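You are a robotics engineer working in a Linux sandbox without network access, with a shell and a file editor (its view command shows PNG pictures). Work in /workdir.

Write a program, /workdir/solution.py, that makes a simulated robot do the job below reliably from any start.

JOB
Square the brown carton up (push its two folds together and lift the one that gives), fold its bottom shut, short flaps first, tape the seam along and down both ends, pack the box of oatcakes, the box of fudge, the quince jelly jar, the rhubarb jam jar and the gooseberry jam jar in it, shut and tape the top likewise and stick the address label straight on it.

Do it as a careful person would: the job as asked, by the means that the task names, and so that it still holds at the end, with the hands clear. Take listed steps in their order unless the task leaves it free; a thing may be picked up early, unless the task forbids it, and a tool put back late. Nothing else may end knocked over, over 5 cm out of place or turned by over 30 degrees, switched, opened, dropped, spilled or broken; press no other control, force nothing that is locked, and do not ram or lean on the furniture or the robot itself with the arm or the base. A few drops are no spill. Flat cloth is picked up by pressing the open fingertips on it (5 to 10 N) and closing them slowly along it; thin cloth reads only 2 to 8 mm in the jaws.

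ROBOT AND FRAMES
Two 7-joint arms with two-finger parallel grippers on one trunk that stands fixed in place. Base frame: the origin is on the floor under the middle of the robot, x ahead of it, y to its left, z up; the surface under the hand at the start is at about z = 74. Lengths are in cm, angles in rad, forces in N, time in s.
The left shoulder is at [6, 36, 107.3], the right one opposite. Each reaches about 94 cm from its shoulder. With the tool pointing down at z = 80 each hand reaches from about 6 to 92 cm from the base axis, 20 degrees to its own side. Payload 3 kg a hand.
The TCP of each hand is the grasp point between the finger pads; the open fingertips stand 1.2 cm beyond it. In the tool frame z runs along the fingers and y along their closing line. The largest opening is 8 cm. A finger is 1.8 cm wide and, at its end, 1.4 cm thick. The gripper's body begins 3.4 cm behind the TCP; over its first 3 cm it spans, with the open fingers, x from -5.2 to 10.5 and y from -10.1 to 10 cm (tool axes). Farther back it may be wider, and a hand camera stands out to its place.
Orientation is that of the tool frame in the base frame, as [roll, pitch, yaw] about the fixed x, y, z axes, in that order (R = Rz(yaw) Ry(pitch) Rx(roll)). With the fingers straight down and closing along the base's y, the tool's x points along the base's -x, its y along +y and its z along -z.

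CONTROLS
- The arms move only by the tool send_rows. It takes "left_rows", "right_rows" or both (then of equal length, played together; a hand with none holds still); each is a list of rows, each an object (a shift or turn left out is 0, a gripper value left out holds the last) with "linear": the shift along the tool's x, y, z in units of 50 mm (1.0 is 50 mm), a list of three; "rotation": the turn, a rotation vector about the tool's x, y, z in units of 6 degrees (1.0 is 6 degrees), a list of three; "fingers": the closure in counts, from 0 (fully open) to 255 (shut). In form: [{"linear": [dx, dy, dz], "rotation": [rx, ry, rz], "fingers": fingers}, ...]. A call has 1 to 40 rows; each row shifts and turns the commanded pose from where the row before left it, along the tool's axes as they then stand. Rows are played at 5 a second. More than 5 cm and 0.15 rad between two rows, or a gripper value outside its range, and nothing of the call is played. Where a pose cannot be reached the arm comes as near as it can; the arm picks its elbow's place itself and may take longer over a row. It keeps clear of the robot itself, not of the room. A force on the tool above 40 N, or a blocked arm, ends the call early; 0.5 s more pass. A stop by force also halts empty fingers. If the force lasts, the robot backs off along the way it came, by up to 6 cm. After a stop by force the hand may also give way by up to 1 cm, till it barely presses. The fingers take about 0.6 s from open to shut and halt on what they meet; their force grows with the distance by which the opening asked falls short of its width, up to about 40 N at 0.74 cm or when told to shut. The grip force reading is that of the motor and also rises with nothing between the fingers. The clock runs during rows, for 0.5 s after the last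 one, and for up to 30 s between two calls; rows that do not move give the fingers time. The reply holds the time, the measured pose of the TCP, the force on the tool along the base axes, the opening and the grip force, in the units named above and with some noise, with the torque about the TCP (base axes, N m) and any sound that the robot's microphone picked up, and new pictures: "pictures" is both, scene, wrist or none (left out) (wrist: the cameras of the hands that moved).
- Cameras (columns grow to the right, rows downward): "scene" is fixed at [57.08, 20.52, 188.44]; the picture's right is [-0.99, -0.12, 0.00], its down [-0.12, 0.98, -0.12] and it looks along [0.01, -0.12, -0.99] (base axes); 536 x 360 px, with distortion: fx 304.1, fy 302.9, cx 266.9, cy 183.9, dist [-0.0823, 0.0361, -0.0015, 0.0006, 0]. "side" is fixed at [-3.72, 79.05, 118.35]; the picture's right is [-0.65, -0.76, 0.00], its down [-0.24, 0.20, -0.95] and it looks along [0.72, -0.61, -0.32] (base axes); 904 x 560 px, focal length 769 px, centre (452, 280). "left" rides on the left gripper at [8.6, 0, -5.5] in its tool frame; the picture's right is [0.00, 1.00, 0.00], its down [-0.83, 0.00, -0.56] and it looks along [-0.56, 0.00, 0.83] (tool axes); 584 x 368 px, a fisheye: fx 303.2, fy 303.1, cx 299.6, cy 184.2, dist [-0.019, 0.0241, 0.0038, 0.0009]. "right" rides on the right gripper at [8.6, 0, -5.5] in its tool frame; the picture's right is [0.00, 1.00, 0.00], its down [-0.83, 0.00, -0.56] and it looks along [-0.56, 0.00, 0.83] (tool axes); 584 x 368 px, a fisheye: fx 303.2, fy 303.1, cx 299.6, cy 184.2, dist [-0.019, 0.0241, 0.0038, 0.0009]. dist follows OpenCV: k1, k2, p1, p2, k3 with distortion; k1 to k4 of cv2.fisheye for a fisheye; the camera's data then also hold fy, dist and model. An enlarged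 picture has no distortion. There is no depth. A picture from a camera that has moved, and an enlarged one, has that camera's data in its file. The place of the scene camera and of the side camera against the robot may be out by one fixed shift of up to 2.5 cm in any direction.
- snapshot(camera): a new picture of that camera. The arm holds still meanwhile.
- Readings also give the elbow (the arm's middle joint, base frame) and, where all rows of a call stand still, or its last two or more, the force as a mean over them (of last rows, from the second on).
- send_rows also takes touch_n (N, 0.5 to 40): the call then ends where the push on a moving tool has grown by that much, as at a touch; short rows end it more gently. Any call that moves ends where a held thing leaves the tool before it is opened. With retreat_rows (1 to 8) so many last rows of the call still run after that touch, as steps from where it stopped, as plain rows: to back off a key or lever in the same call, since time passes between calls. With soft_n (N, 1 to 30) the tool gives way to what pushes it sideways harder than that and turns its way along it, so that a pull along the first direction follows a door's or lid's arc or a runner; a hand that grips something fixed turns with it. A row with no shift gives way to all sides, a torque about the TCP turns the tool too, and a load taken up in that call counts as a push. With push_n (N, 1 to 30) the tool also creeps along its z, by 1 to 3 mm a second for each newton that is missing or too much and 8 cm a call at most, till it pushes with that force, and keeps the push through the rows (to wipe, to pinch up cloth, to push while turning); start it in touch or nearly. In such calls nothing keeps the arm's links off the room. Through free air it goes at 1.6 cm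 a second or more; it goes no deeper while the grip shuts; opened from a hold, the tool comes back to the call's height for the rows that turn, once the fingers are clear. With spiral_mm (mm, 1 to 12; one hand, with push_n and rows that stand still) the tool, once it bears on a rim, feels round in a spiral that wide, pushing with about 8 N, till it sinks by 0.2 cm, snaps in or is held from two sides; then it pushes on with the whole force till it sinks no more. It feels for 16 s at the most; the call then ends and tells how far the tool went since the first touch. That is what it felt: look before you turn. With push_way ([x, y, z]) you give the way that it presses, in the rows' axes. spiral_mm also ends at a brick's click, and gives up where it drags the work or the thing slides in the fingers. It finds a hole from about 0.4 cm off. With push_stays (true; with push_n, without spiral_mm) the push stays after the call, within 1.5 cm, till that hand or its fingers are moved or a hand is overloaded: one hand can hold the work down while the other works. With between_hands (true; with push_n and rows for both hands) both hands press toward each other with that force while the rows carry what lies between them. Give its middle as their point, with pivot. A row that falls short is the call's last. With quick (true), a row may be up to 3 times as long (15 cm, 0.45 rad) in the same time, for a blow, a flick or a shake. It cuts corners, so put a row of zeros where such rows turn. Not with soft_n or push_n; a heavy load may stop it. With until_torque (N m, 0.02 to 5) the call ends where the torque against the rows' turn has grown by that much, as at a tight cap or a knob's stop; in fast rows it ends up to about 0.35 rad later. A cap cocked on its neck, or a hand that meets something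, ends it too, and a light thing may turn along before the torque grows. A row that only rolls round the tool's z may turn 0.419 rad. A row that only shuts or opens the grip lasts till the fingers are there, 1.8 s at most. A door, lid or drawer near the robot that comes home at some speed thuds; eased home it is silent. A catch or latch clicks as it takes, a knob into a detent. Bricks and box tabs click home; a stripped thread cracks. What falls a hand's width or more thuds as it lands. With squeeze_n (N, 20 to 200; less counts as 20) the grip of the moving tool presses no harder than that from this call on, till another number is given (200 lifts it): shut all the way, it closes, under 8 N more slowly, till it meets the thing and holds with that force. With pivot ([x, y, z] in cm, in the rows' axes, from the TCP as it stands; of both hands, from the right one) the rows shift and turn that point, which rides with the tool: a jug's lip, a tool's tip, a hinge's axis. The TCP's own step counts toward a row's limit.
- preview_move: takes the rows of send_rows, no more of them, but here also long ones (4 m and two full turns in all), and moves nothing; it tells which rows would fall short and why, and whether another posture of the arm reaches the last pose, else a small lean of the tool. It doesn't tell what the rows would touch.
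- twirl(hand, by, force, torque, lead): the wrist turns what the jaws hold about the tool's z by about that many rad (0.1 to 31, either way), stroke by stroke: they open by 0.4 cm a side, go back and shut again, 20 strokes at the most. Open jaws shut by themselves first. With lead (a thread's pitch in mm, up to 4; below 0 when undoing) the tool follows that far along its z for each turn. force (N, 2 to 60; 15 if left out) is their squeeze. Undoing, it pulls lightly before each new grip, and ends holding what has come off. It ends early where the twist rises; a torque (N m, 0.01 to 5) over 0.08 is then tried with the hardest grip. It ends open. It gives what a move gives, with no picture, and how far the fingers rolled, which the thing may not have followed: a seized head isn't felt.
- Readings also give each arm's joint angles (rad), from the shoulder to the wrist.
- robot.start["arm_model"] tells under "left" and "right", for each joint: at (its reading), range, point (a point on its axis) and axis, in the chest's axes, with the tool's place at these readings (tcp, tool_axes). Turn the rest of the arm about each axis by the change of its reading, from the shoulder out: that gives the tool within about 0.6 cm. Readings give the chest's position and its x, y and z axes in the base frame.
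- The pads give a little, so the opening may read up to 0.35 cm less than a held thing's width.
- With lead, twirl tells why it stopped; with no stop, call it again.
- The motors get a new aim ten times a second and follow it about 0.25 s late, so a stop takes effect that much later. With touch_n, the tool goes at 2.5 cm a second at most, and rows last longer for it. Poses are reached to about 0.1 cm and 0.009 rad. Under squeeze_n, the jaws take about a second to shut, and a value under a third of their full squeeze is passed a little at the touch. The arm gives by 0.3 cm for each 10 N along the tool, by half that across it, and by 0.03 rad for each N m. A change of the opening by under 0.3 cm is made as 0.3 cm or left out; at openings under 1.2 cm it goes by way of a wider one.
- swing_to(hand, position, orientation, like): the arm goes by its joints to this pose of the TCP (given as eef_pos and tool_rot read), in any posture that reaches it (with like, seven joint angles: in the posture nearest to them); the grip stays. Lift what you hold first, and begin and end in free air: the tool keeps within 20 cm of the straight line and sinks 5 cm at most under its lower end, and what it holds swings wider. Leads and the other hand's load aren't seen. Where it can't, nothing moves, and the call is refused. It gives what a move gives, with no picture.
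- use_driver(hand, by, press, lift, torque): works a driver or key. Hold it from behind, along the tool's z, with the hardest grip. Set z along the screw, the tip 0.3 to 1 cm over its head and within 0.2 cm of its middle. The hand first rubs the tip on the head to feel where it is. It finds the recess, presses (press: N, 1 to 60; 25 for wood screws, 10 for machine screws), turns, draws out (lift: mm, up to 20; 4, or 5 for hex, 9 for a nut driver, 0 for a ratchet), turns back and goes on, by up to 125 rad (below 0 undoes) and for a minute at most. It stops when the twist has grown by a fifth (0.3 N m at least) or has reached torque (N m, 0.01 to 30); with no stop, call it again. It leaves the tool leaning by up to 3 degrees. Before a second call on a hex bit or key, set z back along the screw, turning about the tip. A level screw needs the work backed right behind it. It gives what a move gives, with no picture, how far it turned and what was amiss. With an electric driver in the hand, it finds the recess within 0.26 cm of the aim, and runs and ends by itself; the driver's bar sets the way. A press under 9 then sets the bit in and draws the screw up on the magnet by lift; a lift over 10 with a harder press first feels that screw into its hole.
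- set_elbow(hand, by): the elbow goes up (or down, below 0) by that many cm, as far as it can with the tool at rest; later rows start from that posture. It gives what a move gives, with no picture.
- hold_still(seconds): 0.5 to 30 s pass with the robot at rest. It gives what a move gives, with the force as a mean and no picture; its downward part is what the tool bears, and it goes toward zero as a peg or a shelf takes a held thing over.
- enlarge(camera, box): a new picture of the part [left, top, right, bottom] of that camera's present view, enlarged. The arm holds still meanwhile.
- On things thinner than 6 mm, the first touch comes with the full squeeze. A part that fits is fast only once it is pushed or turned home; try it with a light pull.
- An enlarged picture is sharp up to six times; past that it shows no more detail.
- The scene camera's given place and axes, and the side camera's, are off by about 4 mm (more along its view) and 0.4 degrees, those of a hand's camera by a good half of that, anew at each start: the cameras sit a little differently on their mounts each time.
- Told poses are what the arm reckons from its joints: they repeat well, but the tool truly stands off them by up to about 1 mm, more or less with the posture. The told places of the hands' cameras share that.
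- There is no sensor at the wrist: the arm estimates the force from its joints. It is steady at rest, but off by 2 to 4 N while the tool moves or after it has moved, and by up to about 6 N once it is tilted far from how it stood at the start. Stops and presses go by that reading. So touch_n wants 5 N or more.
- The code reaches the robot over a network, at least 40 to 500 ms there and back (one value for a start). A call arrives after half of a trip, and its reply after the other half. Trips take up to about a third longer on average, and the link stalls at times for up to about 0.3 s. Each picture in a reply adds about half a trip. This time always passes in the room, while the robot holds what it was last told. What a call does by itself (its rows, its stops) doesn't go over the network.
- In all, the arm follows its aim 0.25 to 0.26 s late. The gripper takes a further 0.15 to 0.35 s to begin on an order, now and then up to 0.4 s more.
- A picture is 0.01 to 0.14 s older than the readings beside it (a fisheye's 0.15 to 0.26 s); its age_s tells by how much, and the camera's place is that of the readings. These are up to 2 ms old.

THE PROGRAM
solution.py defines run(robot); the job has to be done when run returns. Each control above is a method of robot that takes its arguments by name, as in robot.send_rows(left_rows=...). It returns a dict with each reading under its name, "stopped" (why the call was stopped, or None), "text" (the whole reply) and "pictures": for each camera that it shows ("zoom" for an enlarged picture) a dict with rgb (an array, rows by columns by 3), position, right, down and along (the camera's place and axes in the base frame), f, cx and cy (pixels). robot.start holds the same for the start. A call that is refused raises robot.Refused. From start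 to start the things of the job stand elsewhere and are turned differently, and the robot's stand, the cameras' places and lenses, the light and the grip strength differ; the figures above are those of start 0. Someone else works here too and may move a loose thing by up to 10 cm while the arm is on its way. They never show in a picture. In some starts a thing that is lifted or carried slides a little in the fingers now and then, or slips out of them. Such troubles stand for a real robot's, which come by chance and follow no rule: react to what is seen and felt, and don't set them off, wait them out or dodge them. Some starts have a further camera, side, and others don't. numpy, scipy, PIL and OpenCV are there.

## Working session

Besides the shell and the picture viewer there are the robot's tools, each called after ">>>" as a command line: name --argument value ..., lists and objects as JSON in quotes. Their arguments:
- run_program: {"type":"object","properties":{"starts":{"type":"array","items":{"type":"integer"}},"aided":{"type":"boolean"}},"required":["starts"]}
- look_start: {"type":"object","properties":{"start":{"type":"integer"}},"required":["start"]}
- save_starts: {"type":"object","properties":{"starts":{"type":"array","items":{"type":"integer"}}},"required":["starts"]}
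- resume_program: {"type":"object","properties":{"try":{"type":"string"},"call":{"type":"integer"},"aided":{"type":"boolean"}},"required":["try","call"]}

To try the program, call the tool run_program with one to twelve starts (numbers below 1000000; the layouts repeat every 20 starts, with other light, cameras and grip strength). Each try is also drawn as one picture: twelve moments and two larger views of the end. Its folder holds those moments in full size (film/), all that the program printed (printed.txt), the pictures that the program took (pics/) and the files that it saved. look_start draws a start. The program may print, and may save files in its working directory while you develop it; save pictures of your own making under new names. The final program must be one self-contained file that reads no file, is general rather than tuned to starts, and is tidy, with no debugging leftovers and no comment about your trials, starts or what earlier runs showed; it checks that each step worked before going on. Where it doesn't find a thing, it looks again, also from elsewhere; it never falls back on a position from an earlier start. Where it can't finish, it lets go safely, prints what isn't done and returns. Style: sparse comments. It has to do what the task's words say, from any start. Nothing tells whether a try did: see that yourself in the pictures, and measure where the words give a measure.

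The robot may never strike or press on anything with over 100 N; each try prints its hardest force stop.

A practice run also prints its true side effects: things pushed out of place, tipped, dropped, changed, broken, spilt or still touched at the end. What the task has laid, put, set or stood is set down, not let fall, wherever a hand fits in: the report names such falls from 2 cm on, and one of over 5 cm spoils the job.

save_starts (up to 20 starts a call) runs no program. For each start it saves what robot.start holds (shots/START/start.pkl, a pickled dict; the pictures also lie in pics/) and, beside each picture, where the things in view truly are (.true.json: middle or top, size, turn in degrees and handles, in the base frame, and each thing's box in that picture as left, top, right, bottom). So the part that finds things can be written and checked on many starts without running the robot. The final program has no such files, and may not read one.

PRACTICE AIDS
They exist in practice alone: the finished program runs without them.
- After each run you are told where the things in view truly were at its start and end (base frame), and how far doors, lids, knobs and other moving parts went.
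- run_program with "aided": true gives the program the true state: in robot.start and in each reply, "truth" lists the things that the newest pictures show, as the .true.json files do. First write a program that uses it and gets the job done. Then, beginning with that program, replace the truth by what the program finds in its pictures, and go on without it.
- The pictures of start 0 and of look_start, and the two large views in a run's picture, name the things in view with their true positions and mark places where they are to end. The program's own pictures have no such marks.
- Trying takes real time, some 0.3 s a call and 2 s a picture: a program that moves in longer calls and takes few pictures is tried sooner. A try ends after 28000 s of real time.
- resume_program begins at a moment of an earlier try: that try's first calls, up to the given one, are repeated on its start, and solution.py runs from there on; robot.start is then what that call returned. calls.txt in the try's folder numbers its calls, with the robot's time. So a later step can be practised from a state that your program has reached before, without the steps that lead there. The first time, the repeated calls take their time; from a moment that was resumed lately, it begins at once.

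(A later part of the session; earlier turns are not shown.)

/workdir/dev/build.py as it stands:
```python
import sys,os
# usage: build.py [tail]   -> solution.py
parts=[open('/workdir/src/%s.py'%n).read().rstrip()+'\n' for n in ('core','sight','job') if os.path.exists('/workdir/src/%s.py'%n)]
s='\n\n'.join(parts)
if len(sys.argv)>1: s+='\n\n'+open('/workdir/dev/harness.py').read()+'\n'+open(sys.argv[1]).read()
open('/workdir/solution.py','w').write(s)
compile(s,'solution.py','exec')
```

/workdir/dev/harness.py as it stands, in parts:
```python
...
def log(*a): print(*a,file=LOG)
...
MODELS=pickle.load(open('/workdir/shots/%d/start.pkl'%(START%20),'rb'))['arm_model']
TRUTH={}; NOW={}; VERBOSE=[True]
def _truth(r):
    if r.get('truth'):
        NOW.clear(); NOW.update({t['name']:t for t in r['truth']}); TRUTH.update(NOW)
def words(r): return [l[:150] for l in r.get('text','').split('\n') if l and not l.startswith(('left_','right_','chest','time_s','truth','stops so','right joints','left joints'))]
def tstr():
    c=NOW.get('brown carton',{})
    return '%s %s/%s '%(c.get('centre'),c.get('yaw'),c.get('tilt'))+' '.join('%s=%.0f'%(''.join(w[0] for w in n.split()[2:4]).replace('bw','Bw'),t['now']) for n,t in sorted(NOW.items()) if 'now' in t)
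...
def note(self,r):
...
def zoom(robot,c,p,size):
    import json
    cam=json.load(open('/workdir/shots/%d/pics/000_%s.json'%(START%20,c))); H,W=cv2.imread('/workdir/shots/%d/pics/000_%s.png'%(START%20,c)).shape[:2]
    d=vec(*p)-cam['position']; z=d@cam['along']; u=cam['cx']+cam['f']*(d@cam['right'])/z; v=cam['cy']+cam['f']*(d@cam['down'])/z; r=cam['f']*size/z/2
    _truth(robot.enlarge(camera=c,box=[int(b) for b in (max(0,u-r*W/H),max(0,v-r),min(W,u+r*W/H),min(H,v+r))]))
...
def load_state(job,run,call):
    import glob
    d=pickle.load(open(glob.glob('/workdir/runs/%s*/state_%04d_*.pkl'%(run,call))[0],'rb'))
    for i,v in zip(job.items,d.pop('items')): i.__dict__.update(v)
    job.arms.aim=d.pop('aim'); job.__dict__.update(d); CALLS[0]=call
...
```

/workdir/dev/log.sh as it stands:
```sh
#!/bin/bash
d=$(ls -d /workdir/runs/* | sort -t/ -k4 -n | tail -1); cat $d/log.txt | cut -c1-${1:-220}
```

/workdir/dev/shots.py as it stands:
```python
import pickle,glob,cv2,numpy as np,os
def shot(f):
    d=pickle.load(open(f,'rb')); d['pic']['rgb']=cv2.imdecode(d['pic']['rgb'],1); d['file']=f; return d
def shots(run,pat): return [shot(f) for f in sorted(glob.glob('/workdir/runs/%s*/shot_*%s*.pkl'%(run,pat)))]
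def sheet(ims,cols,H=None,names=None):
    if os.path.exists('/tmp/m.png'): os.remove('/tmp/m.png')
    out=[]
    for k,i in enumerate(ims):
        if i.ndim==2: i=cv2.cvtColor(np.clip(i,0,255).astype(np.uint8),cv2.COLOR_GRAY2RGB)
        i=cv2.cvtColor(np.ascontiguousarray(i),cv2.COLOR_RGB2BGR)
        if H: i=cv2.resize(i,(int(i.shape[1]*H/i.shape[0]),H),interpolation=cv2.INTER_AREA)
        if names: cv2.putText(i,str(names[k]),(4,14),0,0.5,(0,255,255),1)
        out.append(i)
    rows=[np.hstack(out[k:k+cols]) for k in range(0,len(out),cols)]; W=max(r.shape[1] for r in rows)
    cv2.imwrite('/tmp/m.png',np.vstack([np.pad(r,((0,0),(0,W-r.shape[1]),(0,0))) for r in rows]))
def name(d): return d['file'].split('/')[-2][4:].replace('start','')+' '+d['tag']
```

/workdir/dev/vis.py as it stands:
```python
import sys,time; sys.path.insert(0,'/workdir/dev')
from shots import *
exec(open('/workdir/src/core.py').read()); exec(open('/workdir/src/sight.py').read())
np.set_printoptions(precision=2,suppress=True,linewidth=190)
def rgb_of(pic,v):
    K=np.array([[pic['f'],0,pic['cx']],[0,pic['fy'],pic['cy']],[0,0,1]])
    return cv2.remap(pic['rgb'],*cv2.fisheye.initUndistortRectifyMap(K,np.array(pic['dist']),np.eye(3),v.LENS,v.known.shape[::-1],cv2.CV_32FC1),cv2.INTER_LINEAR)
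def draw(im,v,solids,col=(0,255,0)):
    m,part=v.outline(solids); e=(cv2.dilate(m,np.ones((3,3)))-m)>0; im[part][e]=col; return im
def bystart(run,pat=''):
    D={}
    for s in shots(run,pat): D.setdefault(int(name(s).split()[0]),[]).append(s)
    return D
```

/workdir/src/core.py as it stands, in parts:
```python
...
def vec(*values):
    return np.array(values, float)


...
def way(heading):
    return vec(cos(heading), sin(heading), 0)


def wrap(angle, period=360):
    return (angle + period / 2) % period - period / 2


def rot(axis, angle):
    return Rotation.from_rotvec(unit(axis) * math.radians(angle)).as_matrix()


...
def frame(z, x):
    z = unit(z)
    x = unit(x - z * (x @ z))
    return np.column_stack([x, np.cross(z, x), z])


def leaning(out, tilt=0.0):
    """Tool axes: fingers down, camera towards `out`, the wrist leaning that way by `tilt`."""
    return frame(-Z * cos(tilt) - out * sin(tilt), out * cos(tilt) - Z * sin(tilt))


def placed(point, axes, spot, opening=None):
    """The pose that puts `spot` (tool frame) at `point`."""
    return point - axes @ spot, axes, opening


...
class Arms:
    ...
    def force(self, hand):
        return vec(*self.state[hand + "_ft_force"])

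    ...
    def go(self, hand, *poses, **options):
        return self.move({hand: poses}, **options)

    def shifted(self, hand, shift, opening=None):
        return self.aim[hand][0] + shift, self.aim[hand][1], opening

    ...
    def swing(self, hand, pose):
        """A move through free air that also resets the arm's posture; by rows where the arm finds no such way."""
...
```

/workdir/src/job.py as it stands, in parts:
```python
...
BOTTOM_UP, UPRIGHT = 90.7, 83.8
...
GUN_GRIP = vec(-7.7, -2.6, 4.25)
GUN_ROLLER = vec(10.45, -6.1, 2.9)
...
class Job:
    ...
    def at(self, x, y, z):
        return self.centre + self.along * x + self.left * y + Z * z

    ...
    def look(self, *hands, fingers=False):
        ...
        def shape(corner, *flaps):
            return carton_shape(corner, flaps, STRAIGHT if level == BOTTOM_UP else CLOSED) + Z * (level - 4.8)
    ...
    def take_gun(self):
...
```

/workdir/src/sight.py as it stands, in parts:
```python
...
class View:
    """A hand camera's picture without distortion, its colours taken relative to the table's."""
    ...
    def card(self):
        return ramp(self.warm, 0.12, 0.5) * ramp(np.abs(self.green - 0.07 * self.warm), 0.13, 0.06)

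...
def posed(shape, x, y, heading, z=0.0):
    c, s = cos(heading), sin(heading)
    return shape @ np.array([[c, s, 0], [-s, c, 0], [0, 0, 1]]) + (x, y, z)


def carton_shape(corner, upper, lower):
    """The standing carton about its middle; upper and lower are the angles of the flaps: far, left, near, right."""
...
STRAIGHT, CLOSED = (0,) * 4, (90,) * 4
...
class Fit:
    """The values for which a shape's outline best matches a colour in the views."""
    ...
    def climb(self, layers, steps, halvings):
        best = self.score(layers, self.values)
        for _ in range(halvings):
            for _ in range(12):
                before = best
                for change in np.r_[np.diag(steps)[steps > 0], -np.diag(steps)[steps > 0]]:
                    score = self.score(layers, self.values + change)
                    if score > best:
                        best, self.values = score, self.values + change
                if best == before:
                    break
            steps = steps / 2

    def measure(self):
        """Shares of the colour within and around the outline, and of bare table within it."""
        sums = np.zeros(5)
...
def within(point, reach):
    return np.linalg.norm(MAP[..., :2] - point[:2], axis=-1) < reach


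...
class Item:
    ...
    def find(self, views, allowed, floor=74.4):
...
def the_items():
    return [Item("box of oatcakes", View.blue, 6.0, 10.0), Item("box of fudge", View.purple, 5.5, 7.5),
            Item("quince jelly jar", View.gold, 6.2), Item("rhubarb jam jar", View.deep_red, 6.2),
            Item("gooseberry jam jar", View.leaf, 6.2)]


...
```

```bash
cd /workdir; ls runs/055_start22/shot* | xargs -n1 basename | tr '\n' ' '; python3 - <<'E'
exec(open('dev/vis.py').read())
S=shots('055_start23','shut')+shots('055_start20','shut')[:4]+shots('055_start22','pack')[:2]
ims=[]
for s in S:
    v=View(s['pic'],s['cast'][s['cam']]); ims+= [rgb_of(s['pic'],v), v.card()*255]
sheet(ims,4,150)
E
```

```text
shot_000_0004_survey_left.pkl shot_001_0005_survey_right.pkl shot_002_0007_survey_left.pkl shot_003_0008_survey_right.pkl shot_004_0010_calibrate_left.pkl shot_005_0012_calibrate_right.pkl shot_006_0014_calibrate_left.pkl shot_007_0016_calibrate_right.pkl shot_008_0020_square_up_left.pkl shot_009_0021_square_up_right.pkl shot_010_0029_square_up_left.pkl shot_011_0030_square_up_right.pkl shot_012_0040_square_up_left.pkl shot_013_0041_square_up_right.pkl shot_014_0056_shut_left.pkl shot_015_0057_shut_right.pkl shot_016_0068_shut_left.pkl shot_017_0069_shut_right.pkl shot_018_0084_shut_right.pkl shot_019_0086_take_gun_right.pkl shot_020_0112_seal_left.pkl shot_021_0113_seal_right.pkl shot_022_0123_turn_over_left.pkl shot_023_0124_turn_over_right.pkl shot_024_0138_turn_over_left.pkl shot_025_0139_turn_over_right.pkl shot_026_0146_pack_left.pkl shot_027_0147_pack_right.pkl shot_028_0151_pick_left.pkl shot_029_0153_pick_left.pkl shot_030_0157_pick_left.pkl shot_031_0159_pick_left.pkl shot_032_0164_put_in_right.pkl shot_033_0178_pick_left.pkl shot_034_0180_pick_left.pkl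 shot_035_0185_put_in_right.pkl shot_036_0199_pick_left.pkl shot_037_0201_pick_left.pkl shot_038_0206_put_in_right.pkl 
```

View /tmp/m.png

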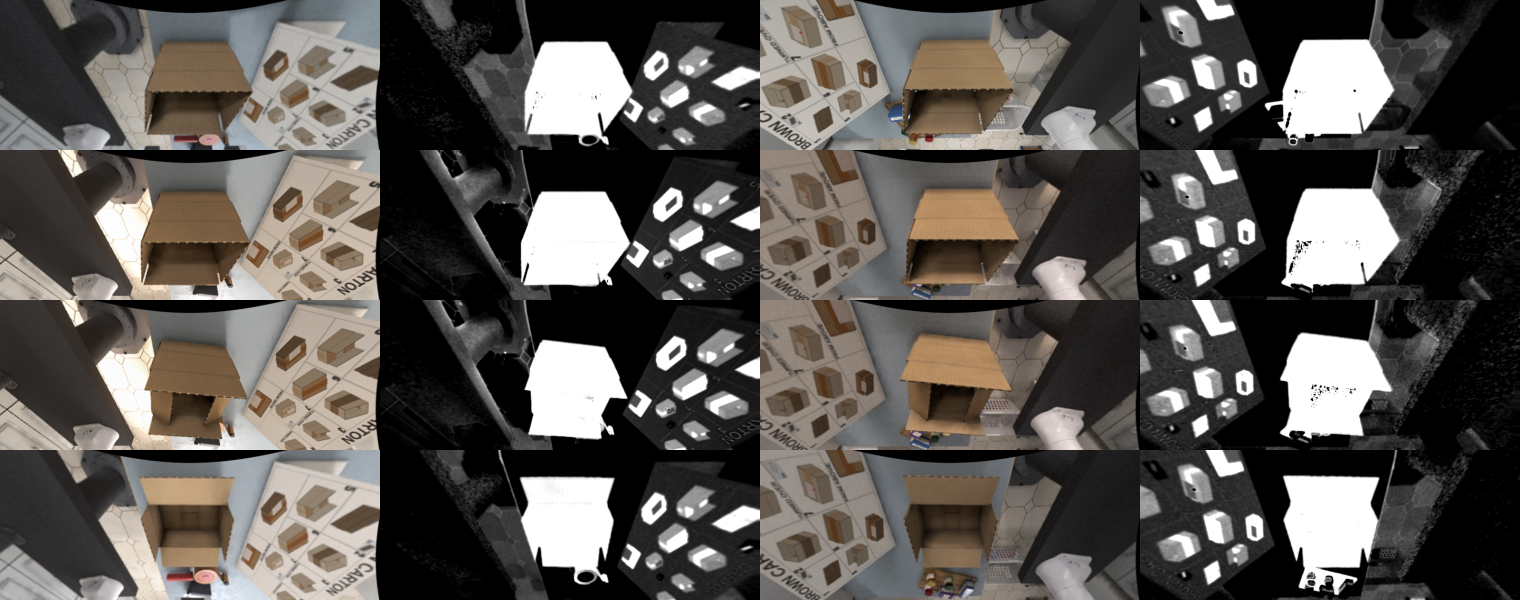

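```bash
cd /workdir; sed -n '/STEP 4/,/STEP 6/p' runs/055_start20/log.txt | cut -c1-200 | tail -32; sed -n '/STEP 7/,$p' runs/055_start22/log.txt | cut -c1-150 | sed -n '9,62p'
```

```text
#90 ready:585 t=180 R[ 55.5  -7.9 106. ] F[ 1 -1 -2] w4.2
#91 ready:587 t=182 R[ 50.8 -15.1 110. ] F[ 1 -1 -1] w4.2
SEE [53.06  4.81 -6.75] -> [54.06  3.81 -3.25] [ 89.  90. 109.  90.  86.] bare 0.009 cpu 0.1 | true [55.1, 10.8, 85.9] 177.0/90 bb=90 Bw=93 fb=90 ft=-0 lb=90 rb=90 rt=0 rw=87
=== STEP 5 taping the bottom call 92 t=182
#93 take_gun:866 t=185 R[ 59.3 -27.5 106.2] F[ 1 -1 -1] w4.2
#95 take_gun:873 t=187 R[ 56.1 -27.2  83.3] F[1 0 0] w4.8
#96 take_gun:874 t=189 R[ 56.2 -27.2  78.3] F[ 1  1 -1] w4.8
#97 take_gun:874 t=191 R[ 56.1 -27.2  78.3] F[ 1  0 -2] w2.2
#98 take_gun:875 t=193 R[ 56.1 -27.1 108.3] F[ 1  1 -4] w2.2
#99 tape:899 t=196 R[ 63.5 -12.1 112.9] F[ 1  0 -5] w2.2
#100 tape:900 t=198 R[ 67.3   1.7 105.1] F[ 1  0 -5] w2.2
#101 tape:901 t=205 R[ 58.8   2.2 110.4] F[3 0 1] w2.2 | [54.8, 11.0, 85.9] 178.0/90
#102 tape:902 t=208 L[ 55.3  24.  102.2] F[2 0 2] w8.0 | [54.8, 11.2, 85.9] 178.0/90 bb=53 ft=2
#103 tape:904 t=214 R[ 36.6   3.3 108.3] F[ 2  0 -2] w2.2
#104 tape:905 t=216 L[58.5  9.2 93.6] F[1 0 2] w8.0
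#105 tape:906 t=218 L[58.4  9.2 92.4] F[-3  0 14] w8.0 | [54.8, 11.2, 85.9] 178.0/90 bb=53
#106 tape:907 t=223 R[ 27.7   3.8 101.9] F[ 1  0 -4] w2.2 | [54.8, 11.2, 85.9] 178.0/90 bb=53 ft=2
#107 tape:908 t=226 R[29.   3.7 98.7] F[-1  0 -6] w2.2
#108 tape:909 t=230 R[ 33.9   3.5 102.7] F[-3  1 -4] w2.2 | [54.9, 11.2, 85.9] 178.0/90 bb=53 Bw=92 ft=2 lw=88
#109 tape:910 t=232 R[ 34.1   3.5 112.6] F[ 2  0 -6] w2.2
#110 tape:911 t=234 L[ 59.   21.2 106.5] F[1 0 0] w8.0 | [54.8, 11.1, 85.9] 178.0/90 bb=52 fb=52 lb=88 lw=88 rb=88 rw=88
#111 tape:912 t=236 R[ 61.4 -14.1 112.8] F[ 1  0 -5] w2.2 | [66.9, 3.3, 86.4] -148.0/90 bb=52 Bw=92 fb=61 lb=88 rb=88 rw=88
#112 return_gun:883 t=239 R[ 56.1 -27.2 108.3] F[ 0  0 -4] w2.2 | [66.4, 3.0, 85.9] -148.0/90 bb=52 Bw=92 fb=52 lb=88 rb=88 rw=88
#113 return_gun:884 t=242 R[ 56.2 -27.2  80.4] F[ 2  0 -4] w2.2 | [66.4, 3.0, 85.9] -148.0/90 Bw=92 fb=52 rb=88 rw=88
#114 return_gun:885 t=244 R[ 56.1 -27.2  78.4] F[ 0  1 -3] w2.2 stopped in row 7 (right hand): the force on the tool changed by as much as was asked; the commanded pose now lies on the row's line, as 
#115 return_gun:886 t=245 R[ 56.1 -27.2  78.4] F[ 0  0 -1] w4.8
#116 return_gun:887 t=248 R[ 56.3 -27.  104.3] F[ 0  0 -2] w8.0 | [66.4, 3.0, 85.9] -148.0/90 bb=52 Bw=92 fb=52 lb=88 rb=88 rw=88
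#117 ready:585 t=249 R[ 56.3 -27.  105.8] F[ 0  0 -1] w8.0
#118 ready:587 t=250 L[ 54.8  16.8 114. ] F[1 0 0] w8.0 | [66.4, 3.0, 85.9] -148.0/90 bb=52 Bw=92 fb=52 rb=88 rw=88
#119 ready:587 t=253 R[ 53.4  -9.2 114. ] F[2 0 0] w8.0 | [66.4, 3.0, 85.9] -148.0/90 bb=52 Bw=92 fb=52 lb=88 lw=88 rb=88 rw=88
SEE [54.06  3.81 -3.25] -> [71.06 -3.31 28.25] [ 98. 130.  42.  98. 109.] bare 0.003 cpu 0.5 | true [66.4, 3.0, 85.9] -148.0/90 bb=52 Bw=92 fb=52 lb=88 lw=88 rb=88 rt=0 rw=88
=== STEP 6 turning it over call 121 t=253
#148 pack:1045 t=331 R[ 52.2 -20.9 111.9] F[-2  1  0] w0.0
#149 pick:999 t=334 L[ 46.7  48.9 101.6] F[ 1 -1 -1] w0.0
#150 pick:1000 t=335 L[ 46.7  48.9 101.6] F[ 1 -1 -1] w8.0
#152 pick:1005 t=337 L[46.8 47.7 86.6] F[0 1 1] w8.0
#154 pick:1008 t=339 L[ 46.8  47.7 101.6] F[1 0 0] w8.0
#155 pick:999 t=340
#156 pick:1000 t=342
#158 pick:1005 t=344 L[47.8 49.8 86.6] F[0 0 1] w8.0
#160 pick:1011 t=346 L[46.7 47.4 83.1] F[1 1 1] w6.2
#161 pick:1012 t=348 L[46.6 47.4 79.6] F[1 0 1] w6.2
#162 pick:1012 t=351 L[46.6 47.4 79.6] F[1 1 1] w3.9
#163 put_in:1026 t=353 L[46.6 47.4 98.6] F[ 1  0 -3] w3.9
SEE [53.56  6.   -2.75] -> [53.56  6.12 -3.75] [ 93.   0. -68.   1. -70.] bare 0.000 cpu 0.1 | true [53.5, 13.2, 79.0] -3.0/90 bt=-70 Bw=93 ft=-70 lt=
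#165 put_in:1028 t=358 L[49.2  4.3 98.6] F[ 1  2 -2] w3.9
#166 put_in:1029 t=359 L[49.2  4.4 84. ] F[0 0 0] w3.9
#167 put_in:1030 t=361 L[49.2  4.4 80.7] F[ 2 -1  2] w3.9 | [53.5, 13.2, 79.0] -3.0/90 bt=-87
#168 put_in:1031 t=363 L[49.2  4.4 80.6] F[2 0 3] w4.7 | [53.5, 13.2, 79.0] -3.0/90 bt=-88
#169 put_in:1032 t=364 L[49.2  4.4 83.1] F[ 1 -1  0] w4.7 | [53.5, 13.2, 79.0] -3.0/90 bt=-70 ft=-70
#170 put_in:1034 t=365 L[49.5  9.1 83.2] F[ 2 -1  1] w4.7 | [53.5, 13.2, 79.0] -3.0/90 ft=-70
#171 put_in:1035 t=367 L[49.5  9.2 83.1] F[2 0 1] w1.2
#172 put_in:1036 t=368 L[49.6  9.3 80.7] F[0 1 3] w1.2 | [53.5, 13.2, 79.0] -3.0/90 ft=-87
#173 put_in:1037 t=371 L[49.5  7.8 80.8] F[1 0 4] w5.7 | [53.5, 13.0, 79.0] -4.0/90 ft=-86
#174 put_in:1038 t=373 L[49.5  8.  83.1] F[1 0 0] w4.0 | [53.5, 13.0, 79.0] -4.0/90 bt=-70 ft=-70
#175 put_in:1039 t=375 L[ 49.4   8.  102.1] F[0 0 1] w4.0
#176 pick:999 t=378 L[ 56.3  51.9 101.1] F[1 0 0] w4.0
#177 pick:1000 t=380 L[ 56.3  51.9 101.1] F[1 0 0] w8.0
#179 pick:1005 t=382 L[56.3 51.8 86.1] F[1 0 1] w8.0
#181 pick:1011 t=384 L[57.6 51.4 82.6] F[ 1 -1  0] w6.2
#182 pick:1012 t=386 L[57.6 51.4 79.1] F[1 1 1] w6.2
#183 pick:1012 t=389 L[57.6 51.4 79.1] F[1 1 1] w3.9
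#184 put_in:1026 t=391 L[57.6 51.4 98.1] F[ 1  1 -2] w3.9
SEE [53.56  6.12 -3.75] -> [53.56  5.94 -5.25] [ 93.   1. -65.   0. -70.] bare 0.001 cpu 0.1 | true [53.5, 13.0, 79.0] -4.0/90 bt=-70 Bw=93 ft=-70 lt=
#186 put_in:1028 t=396 L[57.3  3.5 98.8] F[ 2  0 -1] w3.9
#187 put_in:1029 t=398 L[57.6  3.5 84.7] F[3 2 9] w3.9
#188 put_in:1030 t=400 L[57.4  3.4 81.2] F[ 0 -1  8] w3.9 | [52.9, 13.1, 79.0] -5.0/90 bt=-80 rt=-5
#189 put_in:1031 t=403 L[57.4  3.4 81.2] F[0 0 2] w4.5 | [53.1, 13.1, 79.0] -6.0/90 bt=-79 rt=-3
#190 put_in:1032 t=404 L[57.4  3.5 83.3] F[1 1 0] w4.5 | [53.1, 13.1, 79.0] -6.0/90 bt=-70 ft=-70 rt=-2
#191 put_in:1034 t=405 L[57.8  8.3 83.3] F[ 1 -1  0] w4.5 | [53.1, 13.2, 79.0] -5.0/90 bt=-70 ft=-69 rt=-2
#192 put_in:1035 t=406 L[57.8  8.3 83.3] F[ 1 -1  0] w1.2 | [53.1, 13.2, 79.0] -6.0/90 bt=-70 ft=-69 rt=-2
#193 put_in:1036 t=408 L[57.8  8.3 80.9] F[0 1 2] w1.2 | [53.2, 13.3, 79.0] -6.0/90 ft=-84 rt=-2
#194 put_in:1037 t=411 L[57.7  6.9 80.9] F[1 1 2] w5.7 | [53.4, 13.2, 79.0] -6.0/90 ft=-83 rt=-2
#195 put_in:1038 t=413 L[57.8  7.1 83.3] F[1 1 0] w4.0 | [53.4, 13.2, 79.0] -6.0/90 bt=-70 ft=-70 rt=-2
#196 put_in:1039 t=414 L[ 57.6   7.1 102.3] F[2 1 0] w4.0
#197 pick:999 t=416 L[ 63.6  38.6 101.8] F[1 0 0] w4.0
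#198 pick:1000 t=418 L[ 63.7  38.6 101.8] F[1 1 0] w8.0
#200 pick:1005 t=420 L[64.1 38.5 86.8] F[1 0 0] w8.0
#202 pick:1011 t=422 L[63.9 38.6 83.3] F[0 0 1] w6.2
#203 pick:1012 t=424 L[64.  38.5 79.8] F[2 1 0] w6.2
#204 pick:1012 t=426 L[64.  38.5 79.8] F[2 0 0] w4.0
#205 put_in:1026 t=429 L[63.8 38.5 98.7] F[ 2 -1 -2] w4.0
SEE [53.56  5.94 -5.25] -> [53.25  6.19 -7.  ] [ 92.   0. -36.  -1. -70.] bare 0.003 cpu 0.1 | true [53.4, 13.2, 79.0] -6.0/90 bt=-70 Bw=93 ft=-70 lt=
#207 put_in:1028 t=432 L[58.4  7.4 98.6] F[1 2 0] w4.0
#208 put_in:1029 t=434 L[58.5  7.4 84.1] F[ 2  0 -1] w4.0
#209 put_in:1030 t=436 L[58.8  7.2 83.6] F[-2  1  4] w4.0 | [53.4, 13.2, 79.0] -6.0/90 bt=-70 ft=-69 rt=-2 stopped in row 4 (left hand): the force on 
```

View /workdir/runs/055_start20/film.png

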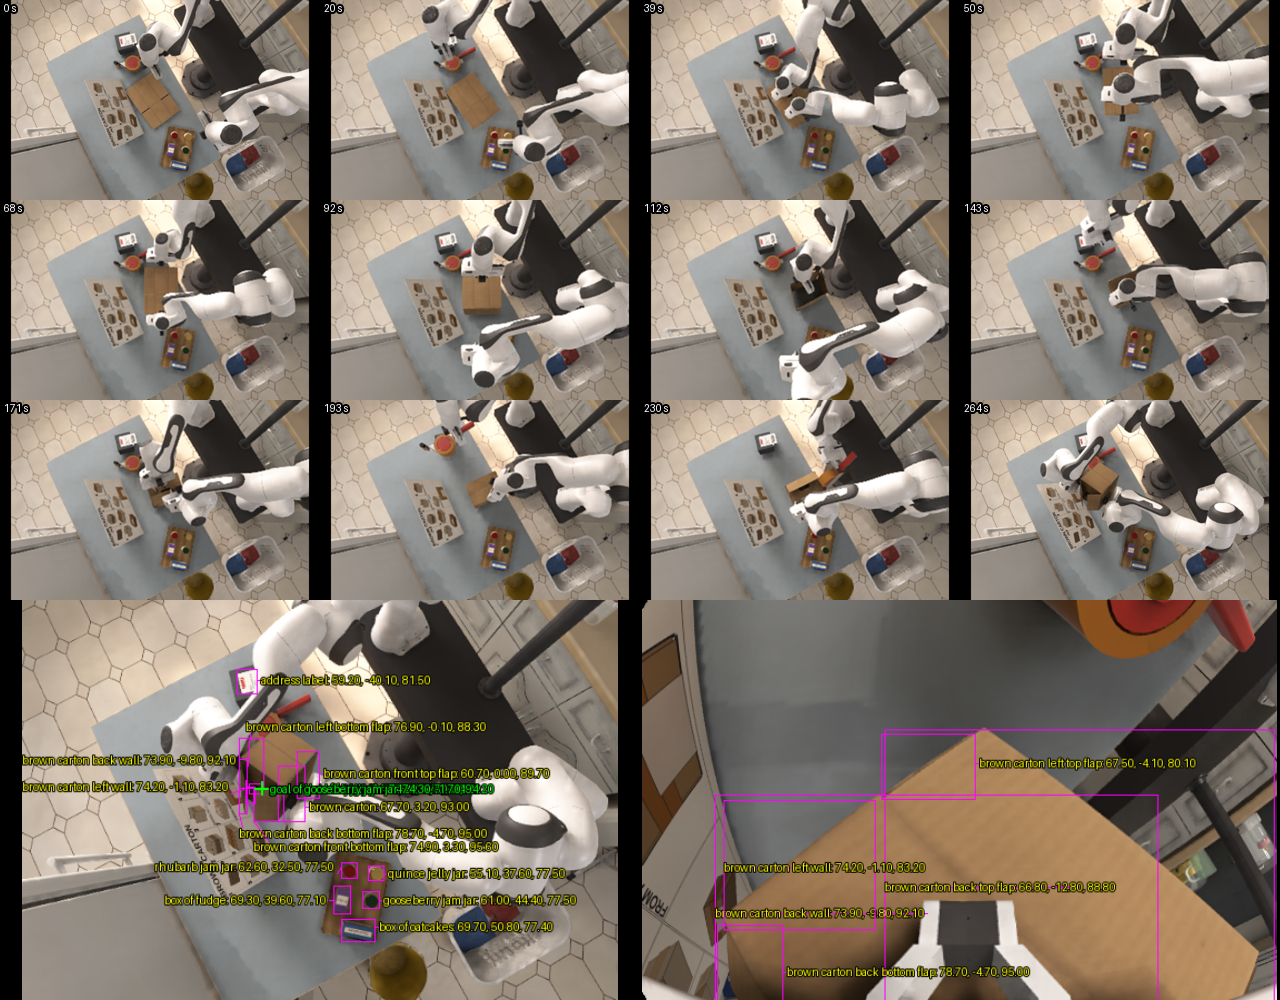

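```bash
cd /workdir; grep fold_long runs/055_start20/log.txt | cut -c1-170 | tail -7;  grep fold_long runs/055_start22/log.txt | cut -c1-170 | tail -4; python3 - <<'E'
exec(open('dev/vis.py').read())
S=shots('055_start22','pick')
I=the_items(); ims=[]
for s,k in zip(S,[0,0,0,0,1,1,2,2]):
    v=View(s['pic'],s['cast'][s['cam']],True); it=I[k]; t=s['all'][it.name]
    im=rgb_of(s['pic'],v)
    pose=(*t['centre'][:2],t['yaw']+(90 if t['size'][0]<t['size'][1] else 0))
    draw(im,v,posed(it.shape(6 if it.length else 2),*pose,74.4))
    f=it.find([View(s['pic'],s['cast'][s['cam']])],within(vec(*pose),5))
    if f: draw(im,v,f.shape(*f.values),(255,0,0)); print(f.values-(*pose,0))
    ims.append(im[100:,200:600])
sheet(ims,4,300)
E
```

```text
#79 fold_long_flaps:842 t=153 L[53.6  8.4 97.6] F[ 0 -1  0] w8.0
#80 fold_long_flaps:843 t=155 L[53.5  8.4 91.9] F[-1  0  6] w8.0 | [56.0, 11.8, 85.9] 172.0/90 bb=-2 lb=89 rb=88
#83 fold_long_flaps:845 t=163 L[ 54.2  14.7 103.7] F[-1 -1  0] w4.2 | [56.0, 11.9, 85.9] 172.0/90 bb=38 lb=82 rb=88
#84 fold_long_flaps:847 t=166 R[56.8  2.4 92.3] F[3 2 4] w4.2 | [55.8, 11.3, 85.9] 172.0/90 bt=5
#87 fold_long_flaps:849 t=174 L[49.4  7.1 93.3] F[0 3 5] w4.2 | [55.7, 11.3, 85.9] 172.0/90 bt=4 fb=79
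#88 fold_long_flaps:850 t=176 L[48.8  5.4 92.3] F[0 2 6] w4.2 | [55.1, 10.9, 85.9] 177.0/90
#89 fold_long_flaps:851 t=179 R[ 55.5  -7.9 104.6] F[ 0 -1 -3] w4.2 | [55.1, 10.8, 85.9] 177.0/90
#76 fold_long_flaps:847 t=164 R[58.1  3.3 92.3] F[1 2 9] w4.2 | [55.7, 12.1, 85.9] 177.0/90 bt=5
#79 fold_long_flaps:849 t=172 L[50.4  7.6 93.2] F[2 1 5] w4.2 | [55.7, 12.1, 85.9] 177.0/90 bt=5 fb=79
#80 fold_long_flaps:850 t=176 L[50.   5.8 92.3] F[3 3 4] w4.2 | [55.7, 12.0, 85.9] 177.0/90 bt=5 fb=89
#81 fold_long_flaps:851 t=178 R[ 57.4  -7.  104.5] F[0 2 0] w4.2 | [55.7, 12.0, 85.9] 177.0/90 bb=89 bt=5 fb=88
[ 0.26 -0.28 -0.38  0.75]
[0.6  0.84 1.5  0.75]
[ 0.19 -0.28 -1.31  0.75]
[ 0.06 -0.12 -1.62  2.  ]
[0.17 0.2  0.19 5.12]
[-2.16  1.2  -1.69  0.75]
[  0.08   0.19 -68.     1.95]
[ -0.08   0.23 -68.     1.95]
```

View /tmp/m.png

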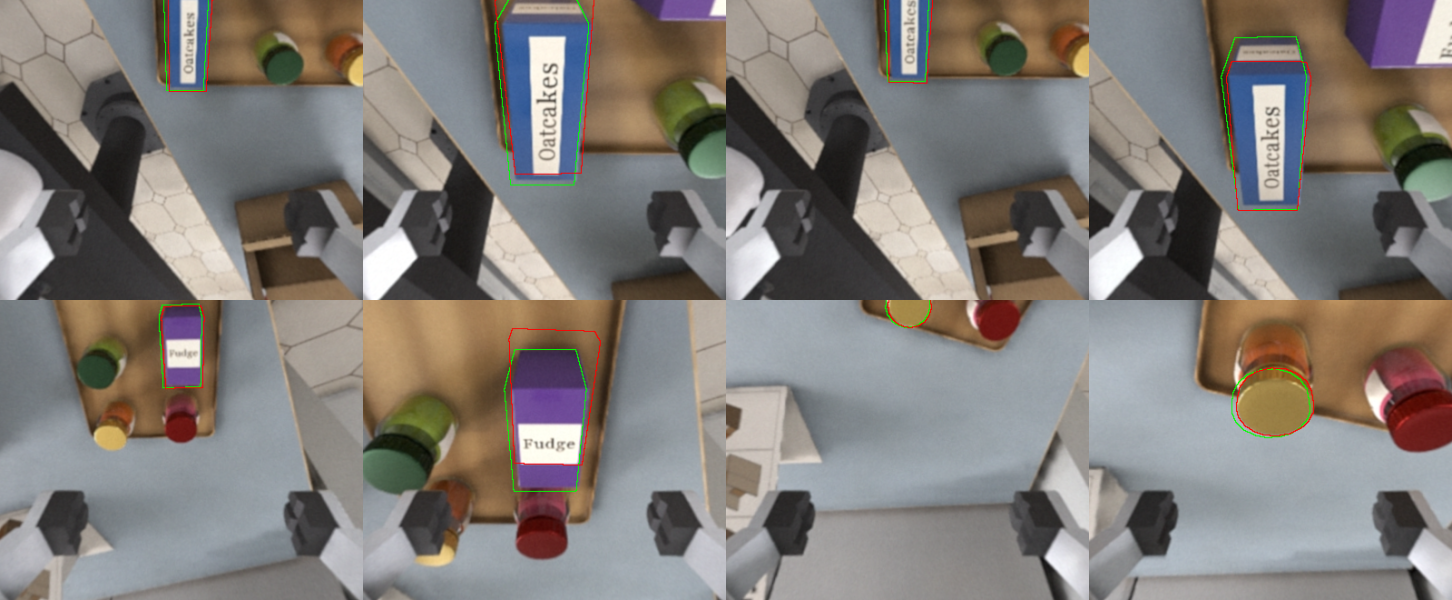

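```bash
cd /workdir
cat > /tmp/t.py <<'E'
def trial(robot):
    job=JOB[0]=Job(robot,MODELS); load_state(job,'055_start20',92); arms=job.arms; level=BOTTOM_UP
    job.take_gun(); log(job.gun, TRUTH['red tape gun'])
    roller = leaning(-X).T @ (GUN_ROLLER - GUN_GRIP)
    def gun(x, z, lean, y=0):
        return placed(job.at(x, y, level + 0.35 + z), rot(job.left, -lean) @ frame(job.left, Z), roller)
    def f(tag):
        r=arms.note(robot.hold_still(seconds=0.5)); log(tag,'L',arms.force('left'),'R',arms.force('right'),tstr()[:32],words(r))
    VERBOSE[0]=False
    f('start')
    arms.go('left',arms.shifted('left',-Z*0.3),step=0.2); f('press')
    arms.swing("right", gun(10, 94 - level, 10, -14))
    arms.go("right", gun(13.5, 94 - level, 10, -4), gun(13.5, 1, 10), gun(13, -4.5, 10))
    _truth(robot.snapshot(camera='scene')); log(TRUTH['red tape gun'],arms.pose('right')[0])
    for x in (12.2,11.8,11.5,11.3,11.1,10.9,10.7,10.5,10.3):
        arms.go('right',gun(x,-4.5,10),step=0.4); f(x)
    for z in (-4,-3,-2,-1,0):
        arms.go('right',gun(10.3,z,10),step=0.4); f(z)
    zoom(robot,'side',job.at(10,0,90),30)
E
python3 dev/build.py /tmp/t.py
```

```text
(no output)
```

>>> resume_program --try "runs/055_start20" --call 92 --aided true

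```text
start 20: the program ran to its end; ended at 231 s after 41 calls; force stops 0; side effects: parcel back bottom is still touched; parcel front bottom is still touched; parcel gun is still touched; picture: runs/056_start20/film.png
truly, at the start (base frame, cm): brown carton middle [63.1, 11.4, 74.2], turned -83.0 degrees; box of oatcakes middle [69.7, 50.8, 77.4], turned -41.0 degrees; brown carton inside top [58.9, 10.9, 81.3], turned -83.0 degrees; box of fudge middle [69.3, 39.6, 77.1], turned -41.0 degrees; quince jelly jar middle [55.1, 37.6, 77.5], turned -41.0 degrees; rhubarb jam jar middle [62.6, 32.5, 77.5], turned -41.0 degrees; gooseberry jam jar middle [61.0, 44.4, 77.5], turned -41.0 degrees; address label middle [59.2, -40.1, 81.5], turned -104.0 degrees; brown carton back bottom flap middle [56.6, -3.5, 75.1], turned to 0.0 degrees (shut 90.0, open 0.0); brown carton right bottom flap middle [57.4, -6.5, 74.4], turned to -0.0 degrees (shut 90.0, open 0.0); brown carton back wall middle [64.9, -2.4, 75.1], turned to 178.0 degrees (shut 90.0, open 0.0); brown carton right wall middle [65.3, -5.5, 74.4], turned to 2.0 degrees (shut 90.0, open 0.0); red tape gun middle [60.2, -25.6, 76.9], turned 0.0 degrees; brown carton right top flap middle [73.2, -4.4, 74.4], turned to -0.0 degrees (shut 90.0, open 0.0); brown carton back top flap middle [73.2, -1.4, 75.1], turned to 0.0 degrees (shut 90.0, open 0.0); brown carton front bottom flap middle [54.8, 10.3, 74.2], turned to 0.0 degrees (shut 90.0, open 0.0)
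truly, at the end (base frame, cm): brown carton middle [55.0, 10.8, 85.9], turned 177.0 degrees; box of oatcakes middle [69.7, 50.8, 77.4], turned -41.0 degrees; brown carton inside top [54.7, 3.7, 90.1], turned 177.0 degrees; box of fudge middle [69.3, 39.6, 77.1], turned -41.0 degrees; quince jelly jar middle [55.1, 37.6, 77.5], turned -41.0 degrees; rhubarb jam jar middle [62.6, 32.5, 77.5], turned -41.0 degrees; gooseberry jam jar middle [61.0, 44.4, 77.5], turned -41.0 degrees; address label middle [59.2, -40.1, 81.5], turned -104.0 degrees; brown carton right bottom flap middle [47.7, 3.9, 90.3], turned to 89.7 degrees (shut 90.0, open 0.0); brown carton front bottom flap middle [54.9, 7.3, 90.7], turned to 90.1 degrees (shut 90.0, open 0.0); red tape gun middle [67.3, 3.2, 106.1], turned 10.0 degrees; brown carton back bottom flap middle [53.8, 0.1, 90.7], turned to 90.0 degrees (shut 90.0, open 0.0); brown carton right wall middle [44.2, 4.2, 85.9], turned to 87.2 degrees (shut 90.0, open 0.0); brown carton back wall middle [53.6, -3.5, 85.9], turned to 92.8 degrees (shut 90.0, open 0.0); brown carton left bottom flap middle [61.0, 3.5, 90.3], turned to 89.7 degrees (shut 90.0, open 0.0); brown carton right top flap middle [44.2, 4.2, 77.9], turned to 0.0 degrees (shut 90.0, open 0.0)
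truly, parts that move: brown carton back bottom flap turns from 90 (shut) to 0 (open) degrees: 0 at the start, -1.8 to 90 on the way, 90 at the end; brown carton right bottom flap turns from 90 (shut) to 0 (open) degrees: -0 at the start, -0.1 to 104.2 on the way, 89.7 at the end; brown carton back wall turns from 90 (shut) to 0 (open) degrees: 178 at the start, 45 to 178 on the way, 92.8 at the end; brown carton right wall turns from 90 (shut) to 0 (open) degrees: 2 at the start, 2 to 135 on the way, 87.2 at the end; brown carton right top flap turns from 90 (shut) to 0 (open) degrees: -0 at the start, -0 to -0 on the way, 0 at the end; brown carton back top flap turns from 90 (shut) to 0 (open) degrees: 0 at the start, 0 to 4.8 on the way, 4.3 at the end; brown carton front bottom flap turns from 90 (shut) to 0 (open) degrees: 0 at the start, -0.9 to 90.1 on the way, 90.1 at the end; brown carton left wall turns from 90 (shut) to 0 (open) degrees: 2 at the start, 2 to 87.3 on the way, 87.2 at the end
```

```bash
cd /workdir; dev/log.sh 260
```

```text
#93 take_gun:866 t=184 R[ 59.2 -27.4 106.3] F[ 2  0 -1] w4.2 | [55.1, 10.8, 85.9] 177.0/90
#95 take_gun:873 t=186 R[ 56.2 -27.2  83.3] F[1 1 1] w4.8
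#96 take_gun:874 t=189 R[ 56.2 -27.2  78.2] F[ 2  1 -2] w4.8
#97 take_gun:874 t=191 R[ 56.2 -27.2  78.2] F[ 3  0 -2] w2.2
#98 take_gun:875 t=193 R[ 56.1 -27.2 108.2] F[ 2  0 -4] w2.2
[ 63.85 -24.5    0.19] {'name': 'red tape gun', 'centre': [60.1, -25.5, 106.8], 'size': [30.7, 12.5, 5.8], 'yaw': 0.0, 'tilt': 1, 'foot_top_z': [103.6, 110.0], 'handles': [[50.7, -27.2, 107.0]]}
start L [0.1 0.5 6.1] R [ 1.1 -0.6 -4.1] [55.1, 10.8, 85.9] 177.0/90 bb=9 []
press L [-0.3  0.2 11.3] R [ 1.3  0.  -5.3] [55.1, 10.8, 85.9] 177.0/90 bb=9 []
{'name': 'red tape gun', 'centre': [69.8, 3.1, 101.6], 'size': [30.7, 12.5, 5.8], 'yaw': 17.0, 'tilt': 94, 'foot_top_z': [85.3, 118.0], 'handles': [[66.4, 2.7, 110.5]]} [ 67.31   1.64 105.14]
12.2 L [-0.4  0.7 11.4] R [ 1.7 -1.5 -6.5] [55.1, 10.8, 85.9] 177.0/90 bb=9 []
11.8 L [-0.4  0.8 11.4] R [ 3.3 -0.4 -6.1] [55.1, 10.8, 85.9] 177.0/90 bb=9 []
#109 trial:1226 t=207 R[ 65.9   1.7 105.1] F[ 5 -1 -6] w2.2 heard: rip
11.5 L [-0.6  0.9 11.5] R [ 4.7 -0.7 -5.9] [55.1, 10.8, 85.9] 177.0/90 bb=9 []
11.3 L [-0.8  0.8 11.6] R [ 6.  -0.3 -5.9] [55.1, 10.8, 85.9] 177.0/90 bb=9 []
11.1 L [-1.   0.8 11.7] R [ 6.2 -0.6 -6.3] [55.0, 10.8, 85.9] 177.0/90 bb=9 []
10.9 L [-2.6  1.5 12.1] R [ 7.8  0.1 -5.6] [55.1, 10.8, 85.9] 177.0/90 bb=9 []
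10.7 L [-2.6  1.5 12. ] R [ 7.6 -1.8 -6.3] [55.0, 10.8, 85.9] 177.0/90 bb=9 []
10.5 L [-2.7  1.3 12. ] R [ 6.6 -0.8 -7. ] [55.0, 10.8, 85.9] 177.0/90 bb=9 []
10.3 L [-2.7  1.2 12. ] R [ 7.5 -1.1 -6.3] [55.0, 10.8, 85.9] 177.0/90 bb=9 []
#123 trial:1228 t=220 R[ 64.7   1.8 105.5] F[ 7 -1 -8] w2.3 heard: rip
-4 L [-2.6  1.3 12. ] R [ 6.9 -0.6 -8.2] [55.0, 10.8, 85.9] 177.0/90 bb=9 []
-3 L [-2.6  1.4 11.9] R [ 5.2 -0.1 -6.2] [55.0, 10.8, 85.9] 177.0/90 bb=9 []
#127 trial:1228 t=225 R[ 64.7   1.8 107.6] F[ 5 -2 -6] w2.3 heard: rip
-2 L [-2.7  1.3 11.8] R [ 5.1 -2.2 -5.6] [55.0, 10.8, 85.9] 177.0/90 bb=9 []
-1 L [-2.6  1.2 11.9] R [ 6.8 -0.5 -5.4] [55.0, 10.8, 85.9] 177.0/90 bb=9 []
0 L [-2.3  1.1 11.7] R [ 5.  -0.3 -3.5] [55.0, 10.8, 85.9] 177.0/90 bb=9 []
```

```bash
cd /workdir
cat > dev/stand.py <<'E'
exec(open('/workdir/dev/vis.py').read())
def true_standing(s):
    A=s['all']; t=A['brown carton']; lw=None
    for n,f in (('left wall',0),('right wall',0),('back wall',1)):
        k='brown carton '+n
        if k in s['now']: lw=180-s['now'][k]['now'] if f else s['now'][k]['now']
    if lw is None: lw=A['brown carton left wall']['now']
    up=t['centre'][2]<82; h=wrap(t['yaw'],180); corner=180-lw if up else lw
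    c=vec(*t['centre'][:2],0)-0.175*way(h+90)-7*way(h+corner)
    return vec(*c[:2],h,corner),(83.8 if up else 90.7)
def view_of(s,fingers=False):
    p=dict(s['pic']); p['position']=vec(*p['position'])+s['pose'][s['cam']][1]@s['mount'][s['cam']]
    return View(p,s['cast'][s['cam']],fingers)
def groups(S):
    G=[]
    for s in S:
        n=int(s['tag'][:4])
        if G and G[-1][-1]['file'].split('/')[-2]==s['file'].split('/')[-2] and int(G[-1][-1]['tag'][:4])==n-1: G[-1].append(s)
        else: G.append([s])
    return G
E
python3 - <<'E'
s=open('/workdir/src/sight.py').read()
s=s.replace("""                before = best
                for change in np.r_[np.diag(steps)[steps > 0], -np.diag(steps)[steps > 0]]:
                    score = self.score(layers, self.values + change)
                    if score > best:
                        best, self.values = score, self.values + change
                if best == before:
                    break
            steps = steps / 2
""","""                before = best
                for change in changes:
                    while (score := self.score(layers, self.values + change)) > best:
                        best, self.values = score, self.values + change
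                        if not self.stride:
                            break
                if best == before:
                    break
            changes = changes / 2
        return best
""") if 0 else s
E
python3 - <<'E'
exec(open('/workdir/dev/stand.py').read())
S=[s for p in ('shut','seal','pack','put_in') for s in shots('055',p)]
S.sort(key=lambda s:s['file'])
for g in groups(S):
    s=g[-1]; T,level=true_standing(s); V=[view_of(x) for x in g]
    A=s['all']; nm=['left','front','right','back'] if level>85 else ['right','front','left','back']
    fl=[A.get('brown carton %s %s flap'%(n,'bottom' if level>85 else 'top'),{}).get('now',0) for n in nm]
    def shape(x,y,h,corner,*flaps): return posed(carton_shape(corner,flaps,STRAIGHT if level>85 else CLOSED)+Z*(level-4.8),x,y,h)
    out=[]
    for steps in ((1,1,4,3,12,6,12,6),(1,1,4,0,0,0,0,0)):
        t0=time.time(); f=Fit(V,View.card,shape,[(*(T+(0.8,-0.8,3,0)),*fl)],steps,(10,4,2)); out.append(f.values[:4]-T)
    print(name(s),len(g),np.round(fl),out[0],out[1][:3],'in %.3f around %.2f bare %.3f'%(f.inside,f.around,f.bare))
E
```

```text
20 0065_shut 2 [ 0.  0. -0.  0.] [-0.08 -0.17  0.   -0.75] [-0.08 -0.17 -0.25] in 0.990 around 0.11 bare 0.000
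20 0077_shut 2 [51. -0. 52. -2.] [-0.14 -0.05  0.    0.  ] [-0.14 -0.05  0.25] in 0.987 around 0.11 bare 0.001
20 0092_shut 1 [90. 90. 90. 90.] [-0.7   0.14  0.    4.88] [-0.2   0.08 -0.25] in 0.968 around 0.10 bare 0.008
20 0121_seal 2 [88. 52. 88. 52.] [0.8  0.32 0.   7.12] [ 0.05 -0.11  0.  ] in 0.974 around 0.20 bare 0.004
22 0057_shut 2 [ 0.  0.  0. -1.] [ 0.3  -0.05  0.5  -1.31] [ 0.11 -0.05 -0.75] in 0.984 around 0.12 bare 0.000
22 0069_shut 2 [51.  0. 52. -2.] [ 0.3  -0.05 -0.5  -0.94] [ 0.17 -0.05 -0.25] in 0.985 around 0.09 bare 0.000
22 0084_shut 1 [90. 88. 90. 89.] [ 0.8   0.08 -2.75 -4.88] [-0.01  0.45  0.  ] in 0.958 around 0.09 bare 0.010
22 0113_seal 2 [90. 90. 90. 90.] [ 0.17 -0.05 -1.5  -1.5 ] [ 0.17 -0.05 -1.5 ] in 0.978 around 0.05 bare 0.002
22 0147_pack 2 [ -0. -70.   0. -70.] [ 0.11 -0.8  -0.5   0.75] [-0.01 -0.11 -0.25] in 0.989 around 0.09 bare 0.000
22 0164_put_in 1 [ -0. -70.   0. -70.] [ 0.67  0.33  3.   -4.31] [ 0.17  0.08 -0.75] in 0.994 around 0.16 bare 0.000
22 0185_put_in 1 [ -0. -70.   0. -70.] [ 0.17  0.2   1.75 -2.06] [ 0.17  0.14 -1.  ] in 0.967 around 0.15 bare 0.001
22 0206_put_in 1 [ -2. -70.   0. -70.] [ 0.67  0.2   3.75 -5.44] [ 0.05  0.08 -0.75] in 0.906 around 0.17 bare 0.001
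23 0056_shut 2 [ 0.  0. -0. -0.] [ 0.05 -0.05  1.5  -2.62] [-0.08  0.2  -0.5 ] in 0.979 around 0.15 bare 0.001
```

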